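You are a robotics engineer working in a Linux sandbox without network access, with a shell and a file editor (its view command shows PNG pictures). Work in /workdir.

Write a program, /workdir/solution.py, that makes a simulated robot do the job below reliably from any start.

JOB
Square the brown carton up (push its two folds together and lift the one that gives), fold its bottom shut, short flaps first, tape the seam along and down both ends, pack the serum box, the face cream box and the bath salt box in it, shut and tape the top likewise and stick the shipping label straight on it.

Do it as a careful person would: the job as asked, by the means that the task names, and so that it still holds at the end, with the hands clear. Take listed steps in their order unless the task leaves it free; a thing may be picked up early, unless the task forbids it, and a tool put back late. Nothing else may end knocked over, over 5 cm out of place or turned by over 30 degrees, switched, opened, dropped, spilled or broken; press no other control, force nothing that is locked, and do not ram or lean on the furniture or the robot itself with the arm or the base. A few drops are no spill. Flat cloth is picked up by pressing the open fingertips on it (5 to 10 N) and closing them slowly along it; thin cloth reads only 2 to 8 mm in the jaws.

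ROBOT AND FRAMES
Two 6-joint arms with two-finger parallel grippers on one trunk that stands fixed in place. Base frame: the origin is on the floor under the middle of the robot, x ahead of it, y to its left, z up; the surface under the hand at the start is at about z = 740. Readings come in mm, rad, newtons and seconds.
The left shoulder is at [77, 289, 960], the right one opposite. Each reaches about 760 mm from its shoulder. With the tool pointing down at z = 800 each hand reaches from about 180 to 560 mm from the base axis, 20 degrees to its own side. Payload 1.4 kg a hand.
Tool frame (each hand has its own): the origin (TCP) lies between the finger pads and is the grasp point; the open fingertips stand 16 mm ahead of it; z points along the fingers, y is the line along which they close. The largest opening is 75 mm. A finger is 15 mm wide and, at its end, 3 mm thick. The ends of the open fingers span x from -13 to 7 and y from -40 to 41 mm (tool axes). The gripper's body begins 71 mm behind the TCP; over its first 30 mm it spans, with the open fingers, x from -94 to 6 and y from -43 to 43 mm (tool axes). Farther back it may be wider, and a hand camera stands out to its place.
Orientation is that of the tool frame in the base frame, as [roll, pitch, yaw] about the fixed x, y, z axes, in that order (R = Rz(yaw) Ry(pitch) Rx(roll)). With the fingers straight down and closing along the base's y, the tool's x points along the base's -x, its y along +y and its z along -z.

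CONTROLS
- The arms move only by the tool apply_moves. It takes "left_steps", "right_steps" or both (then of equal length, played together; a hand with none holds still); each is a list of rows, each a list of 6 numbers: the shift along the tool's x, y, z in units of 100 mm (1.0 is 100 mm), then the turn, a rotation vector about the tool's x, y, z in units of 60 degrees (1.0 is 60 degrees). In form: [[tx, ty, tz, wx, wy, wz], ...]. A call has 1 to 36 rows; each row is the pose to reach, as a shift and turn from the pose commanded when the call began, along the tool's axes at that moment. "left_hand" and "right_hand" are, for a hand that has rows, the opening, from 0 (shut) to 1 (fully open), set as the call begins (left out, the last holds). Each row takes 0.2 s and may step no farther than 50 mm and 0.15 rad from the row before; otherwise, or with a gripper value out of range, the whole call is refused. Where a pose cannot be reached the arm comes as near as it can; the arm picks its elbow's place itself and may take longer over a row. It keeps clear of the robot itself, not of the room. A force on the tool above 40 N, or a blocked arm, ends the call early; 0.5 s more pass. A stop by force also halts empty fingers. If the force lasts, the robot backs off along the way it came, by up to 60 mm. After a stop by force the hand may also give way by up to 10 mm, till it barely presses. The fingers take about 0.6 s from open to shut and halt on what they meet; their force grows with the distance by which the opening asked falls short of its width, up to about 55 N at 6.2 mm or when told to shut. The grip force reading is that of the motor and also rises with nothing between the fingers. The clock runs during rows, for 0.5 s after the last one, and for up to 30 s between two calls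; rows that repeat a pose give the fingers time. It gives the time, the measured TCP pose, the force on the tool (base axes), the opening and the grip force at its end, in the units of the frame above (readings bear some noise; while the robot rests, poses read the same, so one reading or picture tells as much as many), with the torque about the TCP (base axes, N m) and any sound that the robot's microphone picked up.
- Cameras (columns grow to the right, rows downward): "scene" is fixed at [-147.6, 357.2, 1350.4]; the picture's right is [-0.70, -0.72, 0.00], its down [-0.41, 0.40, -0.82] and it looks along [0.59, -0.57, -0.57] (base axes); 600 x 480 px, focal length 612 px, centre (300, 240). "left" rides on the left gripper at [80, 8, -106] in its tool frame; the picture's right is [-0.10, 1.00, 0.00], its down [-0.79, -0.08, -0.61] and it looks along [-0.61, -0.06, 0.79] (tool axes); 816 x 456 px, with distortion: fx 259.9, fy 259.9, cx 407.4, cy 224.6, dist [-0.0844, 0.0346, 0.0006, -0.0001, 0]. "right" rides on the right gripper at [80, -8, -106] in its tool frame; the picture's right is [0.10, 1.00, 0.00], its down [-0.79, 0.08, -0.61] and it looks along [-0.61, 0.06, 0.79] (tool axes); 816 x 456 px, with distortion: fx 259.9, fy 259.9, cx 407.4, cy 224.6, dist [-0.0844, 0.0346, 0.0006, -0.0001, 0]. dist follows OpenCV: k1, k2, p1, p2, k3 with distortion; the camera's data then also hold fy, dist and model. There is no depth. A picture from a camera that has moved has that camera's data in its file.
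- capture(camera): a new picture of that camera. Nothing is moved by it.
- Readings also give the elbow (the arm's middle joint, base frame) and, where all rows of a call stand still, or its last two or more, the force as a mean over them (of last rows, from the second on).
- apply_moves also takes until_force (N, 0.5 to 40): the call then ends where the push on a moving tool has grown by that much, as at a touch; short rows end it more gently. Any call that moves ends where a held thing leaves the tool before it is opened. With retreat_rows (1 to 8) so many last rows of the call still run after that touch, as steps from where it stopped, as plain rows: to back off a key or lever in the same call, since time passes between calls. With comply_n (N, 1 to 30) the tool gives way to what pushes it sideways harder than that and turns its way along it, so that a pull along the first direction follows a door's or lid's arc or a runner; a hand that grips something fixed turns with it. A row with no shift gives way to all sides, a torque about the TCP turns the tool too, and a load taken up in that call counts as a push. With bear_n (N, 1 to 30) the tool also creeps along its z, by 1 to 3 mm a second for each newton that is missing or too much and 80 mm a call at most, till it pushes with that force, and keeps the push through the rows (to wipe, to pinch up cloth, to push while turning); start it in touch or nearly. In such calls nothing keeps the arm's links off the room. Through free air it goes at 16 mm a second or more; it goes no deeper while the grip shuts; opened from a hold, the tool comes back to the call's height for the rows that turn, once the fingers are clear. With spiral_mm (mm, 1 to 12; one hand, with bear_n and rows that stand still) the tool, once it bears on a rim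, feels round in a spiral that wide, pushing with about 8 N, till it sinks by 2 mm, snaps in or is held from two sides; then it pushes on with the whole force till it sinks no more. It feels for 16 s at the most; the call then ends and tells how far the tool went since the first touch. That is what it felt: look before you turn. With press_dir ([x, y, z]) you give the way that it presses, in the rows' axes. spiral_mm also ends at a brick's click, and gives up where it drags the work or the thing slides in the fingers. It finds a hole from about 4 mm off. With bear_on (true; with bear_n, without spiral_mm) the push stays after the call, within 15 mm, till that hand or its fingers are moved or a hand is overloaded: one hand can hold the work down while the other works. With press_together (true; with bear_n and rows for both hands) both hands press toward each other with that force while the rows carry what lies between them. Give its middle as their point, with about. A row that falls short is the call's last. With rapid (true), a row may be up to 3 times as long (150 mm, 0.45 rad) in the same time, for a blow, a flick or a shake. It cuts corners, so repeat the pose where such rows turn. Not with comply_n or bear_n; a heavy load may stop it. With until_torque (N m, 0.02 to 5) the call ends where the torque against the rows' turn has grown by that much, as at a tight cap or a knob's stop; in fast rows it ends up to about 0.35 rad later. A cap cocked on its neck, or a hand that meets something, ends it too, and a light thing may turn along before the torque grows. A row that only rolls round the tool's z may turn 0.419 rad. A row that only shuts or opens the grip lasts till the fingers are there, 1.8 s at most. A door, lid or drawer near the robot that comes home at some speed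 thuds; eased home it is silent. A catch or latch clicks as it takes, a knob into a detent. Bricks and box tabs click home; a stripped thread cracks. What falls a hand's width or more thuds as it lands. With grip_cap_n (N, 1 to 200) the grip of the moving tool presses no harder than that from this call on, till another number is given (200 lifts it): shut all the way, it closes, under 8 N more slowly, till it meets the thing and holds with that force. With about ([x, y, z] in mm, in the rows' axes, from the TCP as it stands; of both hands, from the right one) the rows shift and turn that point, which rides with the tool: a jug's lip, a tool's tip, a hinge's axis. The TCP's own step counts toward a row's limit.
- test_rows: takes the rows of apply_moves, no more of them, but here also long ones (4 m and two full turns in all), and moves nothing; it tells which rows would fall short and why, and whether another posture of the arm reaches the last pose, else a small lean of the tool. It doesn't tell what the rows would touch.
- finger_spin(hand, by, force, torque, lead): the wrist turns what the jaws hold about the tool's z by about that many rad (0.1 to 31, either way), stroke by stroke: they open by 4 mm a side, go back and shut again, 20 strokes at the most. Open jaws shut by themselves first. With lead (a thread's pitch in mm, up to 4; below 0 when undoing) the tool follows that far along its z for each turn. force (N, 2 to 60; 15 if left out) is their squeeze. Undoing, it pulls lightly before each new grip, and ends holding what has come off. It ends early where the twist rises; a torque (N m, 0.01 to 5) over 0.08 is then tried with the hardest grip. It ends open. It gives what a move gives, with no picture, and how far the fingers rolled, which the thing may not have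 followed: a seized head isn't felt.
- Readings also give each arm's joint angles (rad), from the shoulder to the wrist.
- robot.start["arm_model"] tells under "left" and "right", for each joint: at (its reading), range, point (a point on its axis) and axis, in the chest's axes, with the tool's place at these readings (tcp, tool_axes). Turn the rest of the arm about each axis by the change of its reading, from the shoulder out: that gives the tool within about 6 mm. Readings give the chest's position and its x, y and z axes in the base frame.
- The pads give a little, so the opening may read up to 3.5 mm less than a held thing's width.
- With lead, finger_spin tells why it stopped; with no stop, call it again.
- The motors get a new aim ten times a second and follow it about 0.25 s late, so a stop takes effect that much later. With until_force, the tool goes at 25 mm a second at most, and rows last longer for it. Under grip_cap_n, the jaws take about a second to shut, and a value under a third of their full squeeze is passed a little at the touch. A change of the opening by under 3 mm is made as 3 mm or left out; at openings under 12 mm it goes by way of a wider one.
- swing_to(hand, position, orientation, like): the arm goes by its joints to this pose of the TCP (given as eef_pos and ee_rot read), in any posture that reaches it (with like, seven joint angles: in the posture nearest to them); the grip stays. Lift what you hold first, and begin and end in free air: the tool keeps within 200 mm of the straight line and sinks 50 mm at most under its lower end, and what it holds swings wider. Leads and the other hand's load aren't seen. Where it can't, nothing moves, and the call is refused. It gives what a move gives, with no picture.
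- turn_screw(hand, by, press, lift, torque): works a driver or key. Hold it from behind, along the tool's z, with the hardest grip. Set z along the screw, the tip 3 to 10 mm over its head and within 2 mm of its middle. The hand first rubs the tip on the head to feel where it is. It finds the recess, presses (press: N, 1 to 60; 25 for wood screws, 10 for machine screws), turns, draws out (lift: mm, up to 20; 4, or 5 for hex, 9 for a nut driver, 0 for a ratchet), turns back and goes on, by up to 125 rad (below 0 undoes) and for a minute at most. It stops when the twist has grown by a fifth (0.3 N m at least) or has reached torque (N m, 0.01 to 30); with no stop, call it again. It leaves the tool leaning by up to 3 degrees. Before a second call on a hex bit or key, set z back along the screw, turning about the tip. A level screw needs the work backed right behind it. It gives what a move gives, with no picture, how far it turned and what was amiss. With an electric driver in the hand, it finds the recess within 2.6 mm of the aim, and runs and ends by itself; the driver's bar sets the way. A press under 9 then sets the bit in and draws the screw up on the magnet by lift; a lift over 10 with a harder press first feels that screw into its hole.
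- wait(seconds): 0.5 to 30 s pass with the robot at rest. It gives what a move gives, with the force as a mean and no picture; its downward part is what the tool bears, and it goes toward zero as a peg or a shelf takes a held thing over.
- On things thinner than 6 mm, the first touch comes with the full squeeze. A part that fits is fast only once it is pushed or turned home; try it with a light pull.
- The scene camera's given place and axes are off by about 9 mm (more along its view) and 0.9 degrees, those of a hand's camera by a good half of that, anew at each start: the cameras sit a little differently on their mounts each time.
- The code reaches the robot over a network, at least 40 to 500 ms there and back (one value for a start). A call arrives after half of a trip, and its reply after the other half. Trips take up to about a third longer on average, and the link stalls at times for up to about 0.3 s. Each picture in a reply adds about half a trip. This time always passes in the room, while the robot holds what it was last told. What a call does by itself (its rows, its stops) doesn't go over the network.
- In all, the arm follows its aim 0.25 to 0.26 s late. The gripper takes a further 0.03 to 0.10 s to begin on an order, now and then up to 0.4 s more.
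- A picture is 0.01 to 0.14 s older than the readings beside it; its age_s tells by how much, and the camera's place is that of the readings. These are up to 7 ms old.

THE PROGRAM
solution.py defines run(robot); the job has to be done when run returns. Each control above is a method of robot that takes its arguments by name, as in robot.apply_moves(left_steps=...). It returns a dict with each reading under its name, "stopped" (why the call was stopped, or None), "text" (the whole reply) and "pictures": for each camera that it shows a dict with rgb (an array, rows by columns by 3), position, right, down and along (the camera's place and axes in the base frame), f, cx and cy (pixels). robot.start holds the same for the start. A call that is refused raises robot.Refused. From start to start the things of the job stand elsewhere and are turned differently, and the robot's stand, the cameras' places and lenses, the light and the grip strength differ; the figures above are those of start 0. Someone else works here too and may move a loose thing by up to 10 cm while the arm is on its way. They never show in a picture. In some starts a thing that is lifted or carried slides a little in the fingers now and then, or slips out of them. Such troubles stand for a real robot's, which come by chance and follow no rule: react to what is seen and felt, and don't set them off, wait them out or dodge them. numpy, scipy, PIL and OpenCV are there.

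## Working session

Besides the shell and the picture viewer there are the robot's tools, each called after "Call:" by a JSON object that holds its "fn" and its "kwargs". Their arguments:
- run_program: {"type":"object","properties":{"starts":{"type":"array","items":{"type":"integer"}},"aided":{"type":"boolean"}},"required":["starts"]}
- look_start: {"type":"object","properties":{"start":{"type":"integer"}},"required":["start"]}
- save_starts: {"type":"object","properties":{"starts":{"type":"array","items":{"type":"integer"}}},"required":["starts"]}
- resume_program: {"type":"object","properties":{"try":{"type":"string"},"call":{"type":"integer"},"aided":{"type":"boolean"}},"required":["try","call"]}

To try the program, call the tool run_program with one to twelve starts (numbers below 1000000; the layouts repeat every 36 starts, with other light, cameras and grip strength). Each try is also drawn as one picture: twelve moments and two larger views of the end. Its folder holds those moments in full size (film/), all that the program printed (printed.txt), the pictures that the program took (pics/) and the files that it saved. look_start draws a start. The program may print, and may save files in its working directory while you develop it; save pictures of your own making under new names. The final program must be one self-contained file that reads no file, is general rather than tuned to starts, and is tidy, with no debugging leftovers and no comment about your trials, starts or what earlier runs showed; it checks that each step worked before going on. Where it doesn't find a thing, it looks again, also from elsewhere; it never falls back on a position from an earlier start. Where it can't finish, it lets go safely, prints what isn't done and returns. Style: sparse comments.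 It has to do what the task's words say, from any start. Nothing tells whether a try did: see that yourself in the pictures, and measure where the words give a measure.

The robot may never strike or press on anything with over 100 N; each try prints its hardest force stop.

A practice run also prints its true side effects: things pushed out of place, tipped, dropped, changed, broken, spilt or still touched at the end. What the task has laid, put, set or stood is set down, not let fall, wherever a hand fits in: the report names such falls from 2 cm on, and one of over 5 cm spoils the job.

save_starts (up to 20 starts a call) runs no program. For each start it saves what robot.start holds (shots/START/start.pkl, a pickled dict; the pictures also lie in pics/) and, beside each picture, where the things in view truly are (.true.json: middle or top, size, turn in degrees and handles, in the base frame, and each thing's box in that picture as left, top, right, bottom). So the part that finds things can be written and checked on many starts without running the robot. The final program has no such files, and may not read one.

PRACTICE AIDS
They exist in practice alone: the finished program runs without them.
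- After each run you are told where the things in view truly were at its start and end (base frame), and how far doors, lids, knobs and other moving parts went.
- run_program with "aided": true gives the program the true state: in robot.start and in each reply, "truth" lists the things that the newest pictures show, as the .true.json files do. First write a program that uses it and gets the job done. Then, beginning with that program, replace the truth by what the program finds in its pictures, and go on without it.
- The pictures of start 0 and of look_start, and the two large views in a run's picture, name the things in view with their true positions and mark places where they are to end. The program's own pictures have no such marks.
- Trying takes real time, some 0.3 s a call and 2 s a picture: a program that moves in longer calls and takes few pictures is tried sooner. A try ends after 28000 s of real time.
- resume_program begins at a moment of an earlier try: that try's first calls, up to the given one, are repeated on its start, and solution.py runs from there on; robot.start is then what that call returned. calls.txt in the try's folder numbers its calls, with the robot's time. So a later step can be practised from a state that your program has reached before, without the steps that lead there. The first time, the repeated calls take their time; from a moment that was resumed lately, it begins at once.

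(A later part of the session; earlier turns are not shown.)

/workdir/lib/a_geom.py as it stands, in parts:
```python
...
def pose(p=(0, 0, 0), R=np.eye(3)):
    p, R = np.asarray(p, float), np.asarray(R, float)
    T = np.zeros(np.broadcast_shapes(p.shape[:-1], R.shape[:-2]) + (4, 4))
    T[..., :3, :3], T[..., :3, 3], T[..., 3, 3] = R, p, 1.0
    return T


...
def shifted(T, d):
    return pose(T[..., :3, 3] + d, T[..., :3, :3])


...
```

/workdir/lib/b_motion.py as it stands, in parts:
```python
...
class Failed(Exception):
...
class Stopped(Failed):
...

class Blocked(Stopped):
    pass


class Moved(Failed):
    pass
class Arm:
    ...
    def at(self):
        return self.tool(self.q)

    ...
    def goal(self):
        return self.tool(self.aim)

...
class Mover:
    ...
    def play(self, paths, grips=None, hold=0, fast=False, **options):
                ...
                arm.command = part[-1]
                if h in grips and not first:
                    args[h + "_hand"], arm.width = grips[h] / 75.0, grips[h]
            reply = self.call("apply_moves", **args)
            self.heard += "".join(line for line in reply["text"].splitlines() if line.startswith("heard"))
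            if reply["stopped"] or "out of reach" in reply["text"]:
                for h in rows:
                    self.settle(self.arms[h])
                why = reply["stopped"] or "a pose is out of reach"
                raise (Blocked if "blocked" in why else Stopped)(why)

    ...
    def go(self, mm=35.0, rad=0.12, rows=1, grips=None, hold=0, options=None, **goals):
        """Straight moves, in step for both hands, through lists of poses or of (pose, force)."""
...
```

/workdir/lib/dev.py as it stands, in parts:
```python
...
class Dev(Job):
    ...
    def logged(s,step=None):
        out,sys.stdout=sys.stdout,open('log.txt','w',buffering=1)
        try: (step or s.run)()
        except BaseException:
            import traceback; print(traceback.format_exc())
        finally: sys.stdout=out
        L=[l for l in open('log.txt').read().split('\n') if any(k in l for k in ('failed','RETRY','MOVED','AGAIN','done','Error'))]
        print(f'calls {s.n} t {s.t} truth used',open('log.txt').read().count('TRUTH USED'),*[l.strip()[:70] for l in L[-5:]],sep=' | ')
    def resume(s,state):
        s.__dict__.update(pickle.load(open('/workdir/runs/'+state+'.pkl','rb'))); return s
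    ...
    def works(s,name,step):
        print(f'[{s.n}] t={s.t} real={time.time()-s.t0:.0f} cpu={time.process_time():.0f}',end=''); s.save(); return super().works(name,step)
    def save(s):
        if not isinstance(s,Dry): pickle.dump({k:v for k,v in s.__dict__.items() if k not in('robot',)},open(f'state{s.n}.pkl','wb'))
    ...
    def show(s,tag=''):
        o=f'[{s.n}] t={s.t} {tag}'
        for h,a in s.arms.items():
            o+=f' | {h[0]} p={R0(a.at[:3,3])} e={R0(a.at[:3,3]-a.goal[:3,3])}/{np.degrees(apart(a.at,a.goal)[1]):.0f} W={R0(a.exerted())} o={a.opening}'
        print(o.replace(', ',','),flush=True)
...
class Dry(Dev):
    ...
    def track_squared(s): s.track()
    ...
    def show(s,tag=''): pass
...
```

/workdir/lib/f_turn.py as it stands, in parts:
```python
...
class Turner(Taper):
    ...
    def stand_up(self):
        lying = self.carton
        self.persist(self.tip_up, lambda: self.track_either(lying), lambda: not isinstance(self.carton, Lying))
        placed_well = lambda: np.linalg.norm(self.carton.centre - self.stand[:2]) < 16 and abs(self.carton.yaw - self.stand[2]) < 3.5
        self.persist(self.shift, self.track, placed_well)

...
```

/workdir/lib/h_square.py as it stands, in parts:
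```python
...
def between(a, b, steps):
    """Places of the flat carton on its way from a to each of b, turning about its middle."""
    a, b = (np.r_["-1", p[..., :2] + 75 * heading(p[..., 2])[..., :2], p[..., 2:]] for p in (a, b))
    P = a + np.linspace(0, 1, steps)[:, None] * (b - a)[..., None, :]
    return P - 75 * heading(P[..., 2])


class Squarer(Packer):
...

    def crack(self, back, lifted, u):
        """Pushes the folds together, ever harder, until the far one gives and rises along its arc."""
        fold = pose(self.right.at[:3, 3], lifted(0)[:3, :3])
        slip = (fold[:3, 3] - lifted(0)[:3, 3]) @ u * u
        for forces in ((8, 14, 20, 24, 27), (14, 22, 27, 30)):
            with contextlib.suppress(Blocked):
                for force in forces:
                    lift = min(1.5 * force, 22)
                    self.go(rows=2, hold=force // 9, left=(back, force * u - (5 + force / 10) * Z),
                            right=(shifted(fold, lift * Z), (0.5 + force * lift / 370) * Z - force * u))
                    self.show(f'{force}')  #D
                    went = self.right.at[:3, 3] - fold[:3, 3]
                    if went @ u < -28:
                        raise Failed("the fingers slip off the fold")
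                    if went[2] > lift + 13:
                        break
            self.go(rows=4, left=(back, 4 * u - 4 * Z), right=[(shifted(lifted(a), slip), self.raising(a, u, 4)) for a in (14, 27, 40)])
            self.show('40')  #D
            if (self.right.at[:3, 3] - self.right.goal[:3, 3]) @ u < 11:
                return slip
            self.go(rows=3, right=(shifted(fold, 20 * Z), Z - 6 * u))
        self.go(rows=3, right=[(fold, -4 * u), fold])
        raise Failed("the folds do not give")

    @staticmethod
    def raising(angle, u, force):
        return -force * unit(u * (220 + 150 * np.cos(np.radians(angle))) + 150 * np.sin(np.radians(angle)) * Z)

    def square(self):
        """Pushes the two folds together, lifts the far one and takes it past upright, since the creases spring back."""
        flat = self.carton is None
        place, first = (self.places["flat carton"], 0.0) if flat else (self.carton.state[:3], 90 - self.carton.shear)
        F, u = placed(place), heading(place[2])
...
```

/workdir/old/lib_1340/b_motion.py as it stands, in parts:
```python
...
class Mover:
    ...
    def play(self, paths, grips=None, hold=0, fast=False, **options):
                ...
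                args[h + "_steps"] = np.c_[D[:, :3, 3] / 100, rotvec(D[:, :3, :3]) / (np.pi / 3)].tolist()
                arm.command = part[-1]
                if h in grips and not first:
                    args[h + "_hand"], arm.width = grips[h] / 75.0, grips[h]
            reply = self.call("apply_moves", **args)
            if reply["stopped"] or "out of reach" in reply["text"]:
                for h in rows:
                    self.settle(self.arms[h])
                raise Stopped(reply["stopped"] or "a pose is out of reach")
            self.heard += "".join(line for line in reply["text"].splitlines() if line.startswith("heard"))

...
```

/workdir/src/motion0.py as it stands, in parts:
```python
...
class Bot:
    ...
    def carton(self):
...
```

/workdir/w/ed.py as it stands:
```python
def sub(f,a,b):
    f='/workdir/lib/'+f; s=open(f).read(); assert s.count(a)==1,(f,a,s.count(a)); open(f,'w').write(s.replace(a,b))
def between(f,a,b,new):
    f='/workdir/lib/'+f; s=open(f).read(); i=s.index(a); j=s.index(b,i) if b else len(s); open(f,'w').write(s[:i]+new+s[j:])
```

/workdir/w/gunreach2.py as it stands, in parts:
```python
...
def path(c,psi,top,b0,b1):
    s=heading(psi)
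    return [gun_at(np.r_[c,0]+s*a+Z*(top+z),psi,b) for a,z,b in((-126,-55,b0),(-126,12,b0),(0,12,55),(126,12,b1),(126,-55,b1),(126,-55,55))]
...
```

Call:
{"fn": "resume_program", "kwargs": {"try": "076_start4", "call": 78, "aided": true}}

```text
start 4: the program ran to its end; ended at 185 s after 17 calls; force stops 0; side effects: none; picture: runs/078_start4/film.png
truly, at the start (base frame, mm): brown carton middle [407.0, -317.0, 742.0], turned -90.0 degrees; serum box middle [255.0, -20.0, 759.0], turned -150.0 degrees; brown carton inside top [362.0, -317.0, 818.0], turned -90.0 degrees; face cream box middle [351.0, 81.0, 760.0], turned -93.0 degrees; bath salt box middle [383.0, -69.0, 756.0], turned -45.0 degrees; shipping label middle [523.0, -61.0, 815.0], turned -92.0 degrees; brown carton left bottom flap middle [322.0, -282.0, 748.0], turned to 0.0 degrees (shut 90.0, open 0.0); brown carton front bottom flap middle [318.0, -317.0, 742.0], turned to 0.0 degrees (shut 90.0, open 0.0); brown carton left wall middle [407.0, -282.0, 748.0], turned to 2.0 degrees (shut 90.0, open 0.0); brown carton back bottom flap middle [319.0, -467.0, 751.0], turned to 0.0 degrees (shut 90.0, open 0.0); brown carton left top flap middle [492.0, -282.0, 748.0], turned to 0.0 degrees (shut 90.0, open 0.0); brown carton front top flap middle [496.0, -317.0, 742.0], turned to 0.0 degrees (shut 90.0, open 0.0); brown carton back wall middle [407.0, -467.0, 751.0], turned to 178.0 degrees (shut 90.0, open 0.0); brown carton right bottom flap middle [323.0, -502.0, 744.0], turned to -0.0 degrees (shut 90.0, open 0.0); face oil bottle middle [600.0, 455.0, 777.0], turned -90.0 degrees; brown carton right wall middle [408.0, -502.0, 744.0], turned to 2.0 degrees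 (shut 90.0, open 0.0)
truly, at the end (base frame, mm): brown carton middle [442.0, -337.0, 742.0], turned -82.0 degrees; brown carton inside top [398.0, -343.0, 818.0], turned -82.0 degrees; face cream box middle [351.0, 81.0, 760.0], turned -93.0 degrees; bath salt box middle [367.0, -38.0, 756.0], turned -119.0 degrees; shipping label middle [523.0, -61.0, 815.0], turned -92.0 degrees; brown carton right wall middle [468.0, -520.0, 744.0], turned to 2.0 degrees (shut 90.0, open 0.0); brown carton left wall middle [438.0, -302.0, 748.0], turned to 2.0 degrees (shut 90.0, open 0.0); brown carton back wall middle [463.0, -485.0, 751.0], turned to 178.0 degrees (shut 90.0, open 0.0); brown carton right bottom flap middle [384.0, -531.0, 745.0], turned to 0.3 degrees (shut 90.0, open 0.0); brown carton right top flap middle [552.0, -508.0, 745.0], turned to 0.2 degrees (shut 90.0, open 0.0); brown carton left bottom flap middle [354.0, -313.0, 748.0], turned to 0.1 degrees (shut 90.0, open 0.0); brown carton left top flap middle [522.0, -290.0, 748.0], turned to 0.1 degrees (shut 90.0, open 0.0); brown carton back bottom flap middle [375.0, -497.0, 751.0], turned to 0.0 degrees (shut 90.0, open 0.0); brown carton back top flap middle [551.0, -473.0, 751.0], turned to 0.1 degrees (shut 90.0, open 0.0); brown carton front bottom flap middle [355.0, -349.0, 742.0], turned to 0.2 degrees (shut 90.0, open 0.0); brown carton front top flap middle [530.0, -324.0, 742.0], turned to 0.1 degrees (shut 90.0, open 0.0)
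truly, parts that move: brown carton left bottom flap turns from 90 (shut) to 0 (open) degrees: 0 at the start, 0 to 0.1 on the way, 0.1 at the end; brown carton front bottom flap turns from 90 (shut) to 0 (open) degrees: 0 at the start, 0 to 0.2 on the way, 0.2 at the end; brown carton left wall turns from 90 (shut) to 0 (open) degrees: 2 at the start, 2 to 3.3 on the way, 2 at the end; brown carton back bottom flap turns from 90 (shut) to 0 (open) degrees: 0 at the start, 0 to 0 on the way, 0 at the end; brown carton left top flap turns from 90 (shut) to 0 (open) degrees: 0 at the start, 0 to 0.1 on the way, 0.1 at the end; brown carton front top flap turns from 90 (shut) to 0 (open) degrees: 0 at the start, 0 to 0.1 on the way, 0.1 at the end; brown carton back wall turns from 90 (shut) to 0 (open) degrees: 178 at the start, 176.7 to 178 on the way, 178 at the end; brown carton right bottom flap turns from 90 (shut) to 0 (open) degrees: -0 at the start, -0 to 0.3 on the way, 0.3 at the end
calls 95 t 184.4 truth used | 0
```

```bash
cd /workdir; cat > w/lg.sh <<'E'
d=$(ls -d /workdir/runs/* | tail -1); [ -n "$1" ] && d=/workdir/runs/$1
grep -v "othe[0-9-]" $d/log.txt | sed -E 's/, /,/g; s/ t=[0-9.]+//; s/; the commanded pose is now the measured one//; s/  +/ /g' | cut -c1-${2:-190}
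E
chmod +x w/lg.sh; w/lg.sh | head -50
```

```text
 way left l:reac0.7,trun5.3,room0.7
 way right r:reac3.1,trun5.0,room0.5
[81] touch | l p=[404,-223,756] e=[-1,11,1]/3 W=[2,-8,-8] o=0.0 | r p=[442,-603,757] e=[-2,9,-2]/2 W=[0,3,-1] o=0.0
R [6.6,31.2,-47.3] L [30.2,10.1,-47.3] [-0.0,-55.8,-11.9]
base ok lag [0.06,0.03,0.05,0.23,-0.17,0.06] read [1.2,-13.7,-0.5] [-2.7,12.5,6.8]
[82] base | l p=[403,-224,759] e=[-1,-2,2]/1 W=[2,-16,-7] o=0.0 | r p=[438,-598,755] e=[-3,5,-2]/2 W=[-1,12,-1] o=0.0
pulse22 ok lag [0.1,0.04,0.08,0.36,-0.27,0.09] read [3.6,-17.6,-1.4] [-0.1,10.8,6.9]
[83] pulse22 | l p=[403,-224,759] e=[-1,-1,3]/1 W=[1,-13,-6] o=0.0 | r p=[440,-598,756] e=[-2,5,-1]/1 W=[-1,13,0] o=0.0
base ok lag [0.06,0.03,0.05,0.23,-0.17,0.06] read [2.7,-16.3,-1.8] [-10.4,20.5,4.2]
[85] base | l p=[403,-224,759] e=[-1,-1,3]/0 W=[1,-14,-7] o=0.0 | r p=[439,-598,755] e=[-2,5,-1]/1 W=[-1,13,0] o=0.0
pulse26 ok lag [0.12,0.05,0.09,0.43,-0.32,0.11] read [0.2,-11.4,0.1] [-6.9,19.1,7.7]
[86] pulse26 | l p=[403,-224,758] e=[-1,-1,2]/0 W=[1,-14,-7] o=0.0 | r p=[439,-598,758] e=[-2,5,1]/1 W=[-1,13,-2] o=0.0
base ok lag [0.06,0.03,0.05,0.23,-0.17,0.06] read [2.1,-15.9,-0.6] [3.6,8.0,4.6]
[88] base | l p=[403,-224,759] e=[-1,-1,3]/1 W=[1,-14,-7] o=0.0 | r p=[439,-598,757] e=[-3,5,0]/1 W=[-1,13,-1] o=0.0
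pulse30 ok lag [0.13,0.05,0.11,0.5,-0.37,0.13] read [-0.2,-12.3,0.7] [-10.3,22.1,7.3]
[89] pulse30 | l p=[403,-224,759] e=[-1,-1,2]/1 W=[1,-13,-6] o=0.0 | r p=[439,-598,759] e=[-3,5,2]/1 W=[0,13,-2] o=0.0
base ok lag [0.06,0.03,0.05,0.23,-0.17,0.06] read [1.6,-13.8,0.1] [-8.8,21.4,6.3]
[91] base | l p=[403,-224,759] e=[-1,-1,2]/1 W=[1,-14,-6] o=0.0 | r p=[440,-598,758] e=[-2,6,1]/1 W=[0,13,-2] o=0.0
 # 92 stopped in row 11 (right hand): the arm was blocked (hand on something outside)
bear stopped in row 11 (right hand): the arm was blocked (hand on lag [0.11,0.04,0.08,0.38,-0.3,0.1] read [0.2,-0.3,-0.4] [3.7,-4.8,0.2]
[94] bear | l p=[410,-225,759] e=[3,-2,0]/1 W=[-2,3,1] o=0.0 | r p=[450,-592,778] e=[1,0,0]/0 W=[0,0,0] o=0.0
2.0
Traceback (most recent call last):
 File "/workdir/lib/dev.py",line 15,in logged
 try: (step or s.run)()
 ~~~~~~~~~~~~~~~^^
 File "/workdir/lib/h_square.py",line 175,in square
 F,first = shifted(F,self.crack(back,lifted,u)),36.0
 ~~~~~~~~~~^^^^^^^^^^^^^^^^^
 File "solution.py",line 22,in crack
 raise SystemExit
SystemExit
```

```bash
cd /workdir/w; python - <<'E'
from ed import *
between('h_square.py','    def crack(self','    @staticmethod','''    def crack(self, back, lifted, u):
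        """Pushes the folds together in short shoves, ever harder, until the far one gives and rises along its arc."""
        fold = pose(self.right.at[:3, 3], lifted(0)[:3, :3])
        slip = (fold[:3, 3] - lifted(0)[:3, 3]) @ u * u
        backing = lambda force: (back, force * u - (4 + force / 8) * Z)
        shove = lambda force, lift: (shifted(fold, lift * Z), (0.5 + force * lift / 370) * Z - force * u)
        self.go(rows=2, left=[backing(8), backing(13)], right=[shove(8, 8), shove(13, 18)])
        for peak in (26, 30, 33):
            steps = [(0.75 * peak, 22), (peak, 27), (peak, 33), (12, 38)]
            self.go(mm=20, left=[backing(force) for force, _ in steps] + [backing(5), backing(4)],
                    right=[shove(*step) for step in steps] + [(shifted(lifted(a), slip), self.raising(a, u, 4.5)) for a in (24, 40)])
            self.show(f'shove {peak}')  #D
            behind = (self.right.at[:3, 3] - self.right.goal[:3, 3]) @ u
            if behind < -16:
                raise Failed("the fingers slip off the fold")
            if behind < 10:
                return slip
            self.go(rows=3, left=backing(13), right=shove(13, 18))
        self.go(rows=2, left=[backing(5)], right=[shove(5, 0), fold])
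        raise Failed("the folds do not give")

''')
sub('b_motion.py','''class Blocked(Stopped):
    pass


''','')
sub('b_motion.py','''                why = reply["stopped"] or "a pose is out of reach"
                raise (Blocked if "blocked" in why else Stopped)(why)''','''                raise Stopped(reply["stopped"] or "a pose is out of reach")''')
E
cd ..; cat > solution.py <<'E'
import sys; sys.path.insert(0,'/workdir/lib')
from dev import *
def run(robot):
    j=Dev(robot).resume('076_start4/state78')
    j.approach=lambda name,go,*a: go()
    j.places['flat carton']=np.array([421.,-353,-83.3])
    def steps():
        j.creasing=9.0
        j.square(); del j.approach; j.track_squared()
        if j.carton.shear>4: return
        j.stand_up(); j.works('fold',j.fold_flaps); j.save()
    j.logged(steps)
E
```

```text
(no output)
```

Call:
{"fn": "resume_program", "kwargs": {"try": "076_start4", "call": 78, "aided": true}}

```text
start 4: the program ran to its end; ended at 329 s after 87 calls; force stops 0; side effects: none; picture: runs/079_start4/film.png
truly, at the start (base frame, mm): brown carton middle [407.0, -317.0, 742.0], turned -90.0 degrees; serum box middle [255.0, -20.0, 759.0], turned -150.0 degrees; brown carton inside top [362.0, -317.0, 818.0], turned -90.0 degrees; face cream box middle [351.0, 81.0, 760.0], turned -93.0 degrees; bath salt box middle [383.0, -69.0, 756.0], turned -45.0 degrees; shipping label middle [523.0, -61.0, 815.0], turned -92.0 degrees; brown carton left bottom flap middle [322.0, -282.0, 748.0], turned to 0.0 degrees (shut 90.0, open 0.0); brown carton front bottom flap middle [318.0, -317.0, 742.0], turned to 0.0 degrees (shut 90.0, open 0.0); brown carton left wall middle [407.0, -282.0, 748.0], turned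 to 2.0 degrees (shut 90.0, open 0.0); brown carton back bottom flap middle [319.0, -467.0, 751.0], turned to 0.0 degrees (shut 90.0, open 0.0); brown carton left top flap middle [492.0, -282.0, 748.0], turned to 0.0 degrees (shut 90.0, open 0.0); brown carton front top flap middle [496.0, -317.0, 742.0], turned to 0.0 degrees (shut 90.0, open 0.0); brown carton back wall middle [407.0, -467.0, 751.0], turned to 178.0 degrees (shut 90.0, open 0.0); brown carton right bottom flap middle [323.0, -502.0, 744.0], turned to -0.0 degrees (shut 90.0, open 0.0); face oil bottle middle [600.0, 455.0, 777.0], turned -90.0 degrees; brown carton right wall middle [408.0, -502.0, 744.0], turned to 2.0 degrees (shut 90.0, open 0.0)
truly, at the end (base frame, mm): brown carton middle [335.0, -259.0, 866.0], turned -36.0 degrees; serum box middle [255.0, -20.0, 759.0], turned -150.0 degrees; brown carton inside top [380.0, -197.0, 911.0], turned -36.0 degrees; face cream box middle [351.0, 81.0, 760.0], turned -93.0 degrees; bath salt box middle [368.0, -37.0, 756.0], turned -119.0 degrees; shipping label middle [523.0, -61.0, 815.0], turned -92.0 degrees; brown carton front bottom flap middle [332.0, -263.0, 955.0], turned to -7.9 degrees (shut 90.0, open 0.0); brown carton left bottom flap middle [322.0, -155.0, 916.0], turned to 86.0 degrees (shut 90.0, open 0.0); brown carton back bottom flap middle [416.0, -155.0, 948.0], turned to 34.8 degrees (shut 90.0, open 0.0); brown carton left wall middle [292.0, -132.0, 866.0], turned to 88.4 degrees (shut 90.0, open 0.0); brown carton right bottom flap middle [442.0, -241.0, 914.0], turned to 88.8 degrees (shut 90.0, open 0.0); brown carton back wall middle [429.0, -137.0, 866.0], turned to 91.6 degrees (shut 90.0, open 0.0); brown carton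 front top flap middle [336.0, -258.0, 778.0], turned to 1.4 degrees (shut 90.0, open 0.0); brown carton left top flap middle [292.0, -132.0, 782.0], turned to 1.3 degrees (shut 90.0, open 0.0); brown carton right wall middle [472.0, -264.0, 866.0], turned to 88.4 degrees (shut 90.0, open 0.0); brown carton right top flap middle [472.0, -264.0, 782.0], turned to -0.0 degrees (shut 90.0, open 0.0)
truly, parts that move: brown carton left bottom flap turns from 90 (shut) to 0 (open) degrees: 0 at the start, 0 to 157.2 on the way, 86 at the end; brown carton front bottom flap turns from 90 (shut) to 0 (open) degrees: 0 at the start, -22.4 to 0.8 on the way, -7.9 at the end; brown carton left wall turns from 90 (shut) to 0 (open) degrees: 2 at the start, 2 to 135 on the way, 88.4 at the end; brown carton back bottom flap turns from 90 (shut) to 0 (open) degrees: 0 at the start, -25.1 to 78.3 on the way, 34.8 at the end; brown carton left top flap turns from 90 (shut) to 0 (open) degrees: 0 at the start, 0 to 2.1 on the way, 1.3 at the end; brown carton front top flap turns from 90 (shut) to 0 (open) degrees: 0 at the start, 0 to 1.4 on the way, 1.4 at the end; brown carton back wall turns from 90 (shut) to 0 (open) degrees: 178 at the start, 45 to 178 on the way, 91.6 at the end; brown carton right bottom flap turns from 90 (shut) to 0 (open) degrees: -0 at the start, -1.5 to 161.4 on the way, 88.8 at the end
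calls 165 t 328.4 truth used | 2 | RETRY stopped in row 30 (left hand): the arm was blocked; the commande | RETRY the hand cannot get there | RETRY the hand cannot get there | RETRY the hand cannot get there | fold failed: it did not work in several tries
```

```bash
cd /workdir; w/lg.sh | head -70
```

```text
 way left l:reac0.7,trun5.3,room0.7
 way right r:reac3.1,trun5.0,room0.5
[81] touch | l p=[405,-223,758] e=[-1,10,2]/3 W=[2,-8,-8] o=0.0 | r p=[442,-603,757] e=[-1,9,-2]/2 W=[0,3,-1] o=0.0
[83] shove 26 | l p=[405,-221,757] e=[0,2,-1]/0 W=[0,-4,-4] o=0.0 | r p=[437,-582,853] e=[-2,-11,2]/2 W=[0,6,-1] o=0.0
[85] shove 30 | l p=[405,-222,758] e=[0,1,0]/0 W=[0,-4,-5] o=0.0 | r p=[438,-577,849] e=[-1,-6,-2]/1 W=[-1,5,0] o=0.0
[87] astride | l p=[405,-220,758] e=[0,3,0]/1 W=[1,-3,-5] o=0.0 | r p=[444,-568,820] e=[-2,-3,5]/1 W=[1,0,-2] o=74.7
[88] 99 | l p=[406,-220,758] e=[1,3,0]/1 W=[1,-3,-5] o=0.0 | r p=[425,-410,899] e=[-2,-4,2]/0 W=[1,2,-9] o=75.0
[90] 136 | l p=[390,-91,906] e=[0,3,-2]/0 W=[0,0,0] o=0.0 | r p=[410,-340,854] e=[-10,2,1]/3 W=[4,0,-11] o=74.9
[95] track Lying [427,-341,-84,-1,0,1,4,-3] err [-1,-1,0,1,0,1,4,-3] 0.63 144
 way right r:reac0.1,trun-0.1,room4.4
 RETRY the hand cannot get there
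[100] track Lying [429,-342,-84,-2,-1,3,2,-2] err [2,-2,0,0,-1,3,2,-2] 0.64 135
 way right r:reac0.1,trun0.0,room4.4
[102] confirm [1,3,-1] 0.85 49 true [-2,2,0]
[104] gripped | l p=[297,381,977] e=[-3,1,-3]/0 W=[0,0,2] o=14.0 | r p=[328,-339,921] e=[5,-1,9]/4 W=[-6,-1,-3] o=3.1
[105] stands | l p=[297,381,977] e=[-3,1,-3]/0 W=[0,0,2] o=14.0 | r p=[459,-201,979] e=[6,3,6]/3 W=[-2,0,-4] o=3.0
[110] track Carton [404,-250,-57,0,-30,5,-8,-30] err [-57,11,3,-3,-30,7,-8,-30] 0.39 101
 TRUTH USED
 way right r:reac1.0,trun5.5,flap1.3,room8.0
[112] confirm [2,0,0] 0.98 26 true [0,0,0]
[115] shifted | l p=[299,381,978] e=[-1,1,-2]/0 W=[0,0,1] o=14.0 | r p=[340,-294,961] e=[-1,-1,-1]/0 W=[0,0,1] o=2.9
[120] track Carton [405,-259,-59,4,0,1,-1,-3] err [1,0,0,1,0,3,-1,-3] 0.74 64
[120] real=4858 cpu=6 ===== fold
 pair 47 l:reac1.5,trun8.0,slop1.6,cart1.7,room4.9 r:reac1.2,trun4.9,slop2.1,cart3.6,room8.0
[123] confirm [2,-2,0] 0.67 37 true [-1,0,0]
[124] spread | l p=[490,-204,989] e=[-3,-8,14]/2 W=[5,2,-1] o=0.0 | r p=[313,-309,980] e=[6,1,1]/1 W=[-5,-3,1] o=0.0
[129] track Carton [406,-265,-58,3,-3,-1,-9,-13] err [4,-1,2,2,-3,0,-1,-3] 0.7 98
 pair 129 l:reac1.9,trun3.2,flap1.9,room4.8 r:reac1.6,trun8.0,flap1.9,room3.6
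[132] confirm [-2,-1,-1] 0.75 109 true [-4,1,-2]
[133] in | l p=[317,-193,898] e=[-1,-6,10]/2 W=[0,0,-4] o=74.8 | r p=[431,-373,890] e=[-1,3,3]/1 W=[0,-1,-3] o=74.8
[134] pinched | l p=[315,-189,894] e=[-2,-2,7]/1 W=[0,-1,-4] o=17.5 | r p=[433,-377,885] e=[1,-1,-3]/1 W=[0,0,-1] o=17.6
[139] track Carton [408,-269,-57,5,94,93,-10,-15] err [4,-3,2,3,-1,-3,-2,-5] 0.64 116
 way left l:reac1.0,trun1.4,cart0.5,room3.7
[141] confirm [2,13,3] 0.88 13 true [-4,3,-2]
[143] flap held | l p=[434,-140,974] e=[0,-1,-1]/0 W=[-1,1,0] o=2.8 | r p=[298,-378,977] e=[-2,2,-3]/1 W=[0,0,2] o=74.7
 # 144 stopped in row 30 (left hand): the arm was blocked
 RETRY stopped in row 30 (left hand): the arm was blocked
[150] track Carton [372,-215,-39,4,91,91,-6,2] err [2,-12,-2,3,5,2,2,-33] 0.44 112
 TRUTH USED
 way left l:reac1.1,trun-0.4,cart-0.2,room4.8
 RETRY the hand cannot get there
[155] track Carton [372,-202,-38,1,84,88,-9,36] err [2,2,0,0,-2,-1,-2,2] 0.7 82
 way left l:reac1.1,trun-0.4,cart-0.0,room4.7
 RETRY the hand cannot get there
[160] track Carton [373,-201,-38,1,84,88,-11,37] err [3,2,0,0,-2,0,-3,3] 0.75 78
 way left l:reac1.1,trun-0.4,cart0.1,room4.7
 RETRY the hand cannot get there
[165] track Carton [372,-201,-38,2,83,87,-10,37] err [3,3,0,0,-3,-2,-2,2] 0.69 79
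fold failed: it did not work in several tries
```

View /workdir/runs/079_start4/film.png

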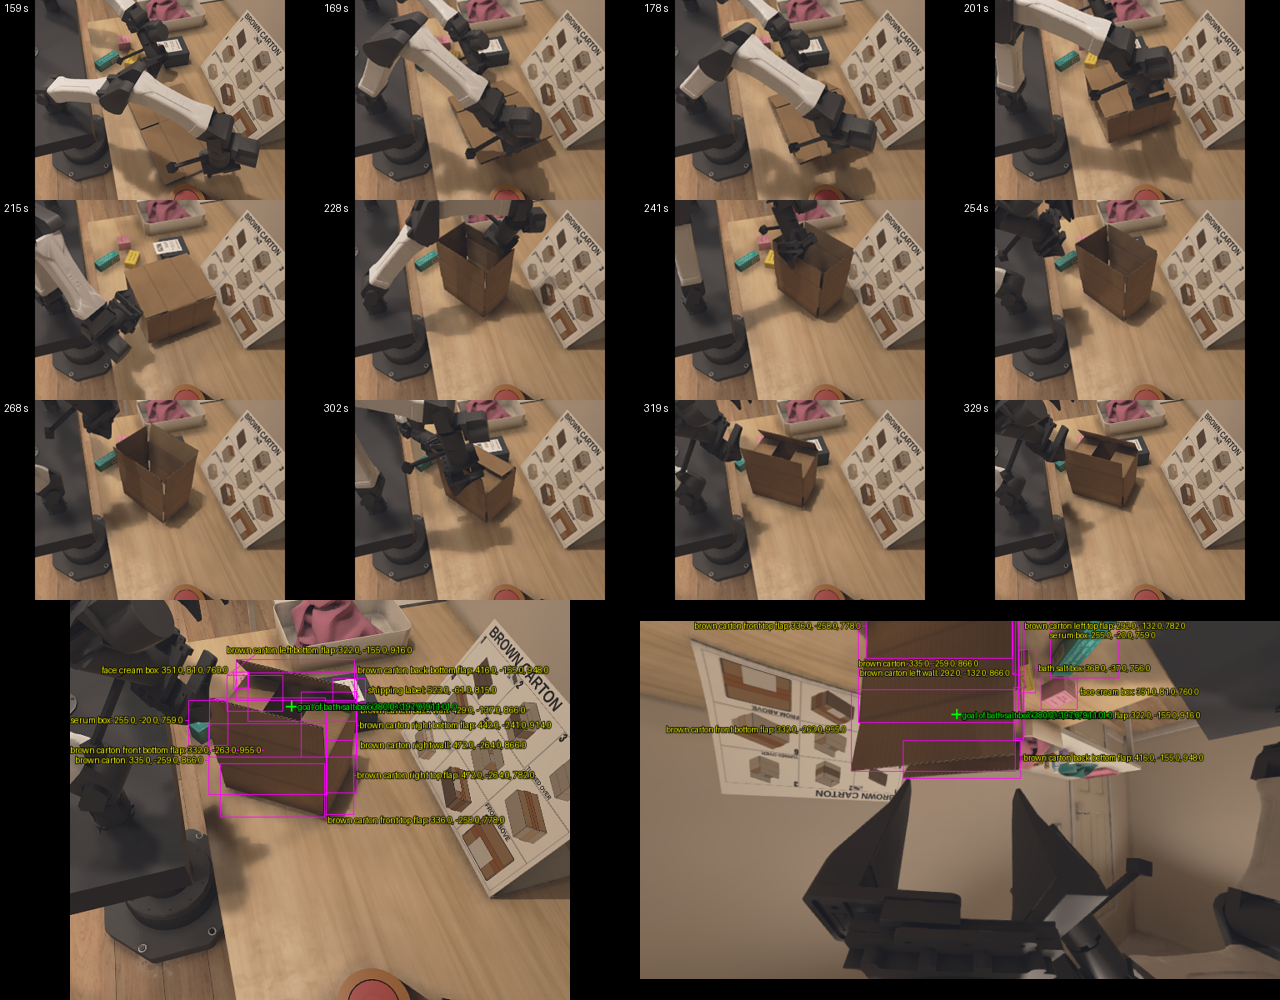

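```bash
cd /workdir; ls runs/079_start4/ runs/079_start4/film; sed -n '100,112p;138,148p' runs/079_start4/calls.txt
```

```text
runs/079_start4/:
calls.txt
film
film.png
log.txt
log100_track.pkl
log102_confirm.pkl
log110_track.pkl
log112_confirm.pkl
log120_track.pkl
log123_confirm.pkl
log129_track.pkl
log132_confirm.pkl
log139_track.pkl
log141_confirm.pkl
log150_track.pkl
log155_track.pkl
log160_track.pkl
log165_track.pkl
log95_track.pkl
pics
printed.txt
solution.py
state100.pkl
state102.pkl
state110.pkl
state112.pkl
state120.pkl
state123.pkl
state129.pkl
state132.pkl
state139.pkl
state141.pkl
state150.pkl
state155.pkl
state160.pkl
state165.pkl
state95.pkl

runs/079_start4/film:
00_159s.png
01_169s.png
02_178s.png
03_201s.png
04_215s.png
05_228s.png
06_241s.png
07_254s.png
08_268s.png
09_302s.png
10_319s.png
11_329s.png
100 210.0 s capture
101 215.2 s apply_moves
102 215.6 s capture
103 217.5 s apply_moves
104 221.0 s apply_moves
105 227.8 s apply_moves
106 229.3 s apply_moves
107 230.6 s apply_moves
108 234.0 s apply_moves
109 234.3 s capture
110 234.6 s capture
111 239.3 s apply_moves
112 239.5 s capture
138 285.6 s capture
139 285.9 s capture
140 290.9 s apply_moves
141 291.1 s capture
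142 292.9 s apply_moves
143 295.2 s apply_moves
144 302.4 s apply_moves
145 303.4 s swing_to
146 304.7 s apply_moves
147 306.4 s apply_moves
148 310.1 s apply_moves
```

```bash
cd /workdir; wc -l lib/*.py
```

```text
   203 lib/a_geom.py
   196 lib/b2_cam.py
   245 lib/b3_find.py
   115 lib/b4_carton.py
   162 lib/b5_look.py
   307 lib/b_motion.py
   115 lib/c_flaps.py
   199 lib/d_tape.py
   131 lib/dev.py
   149 lib/f_turn.py
   162 lib/g_pack.py
   212 lib/h_square.py
    79 lib/i_label.py
    53 lib/j_job.py
  2328 total
```

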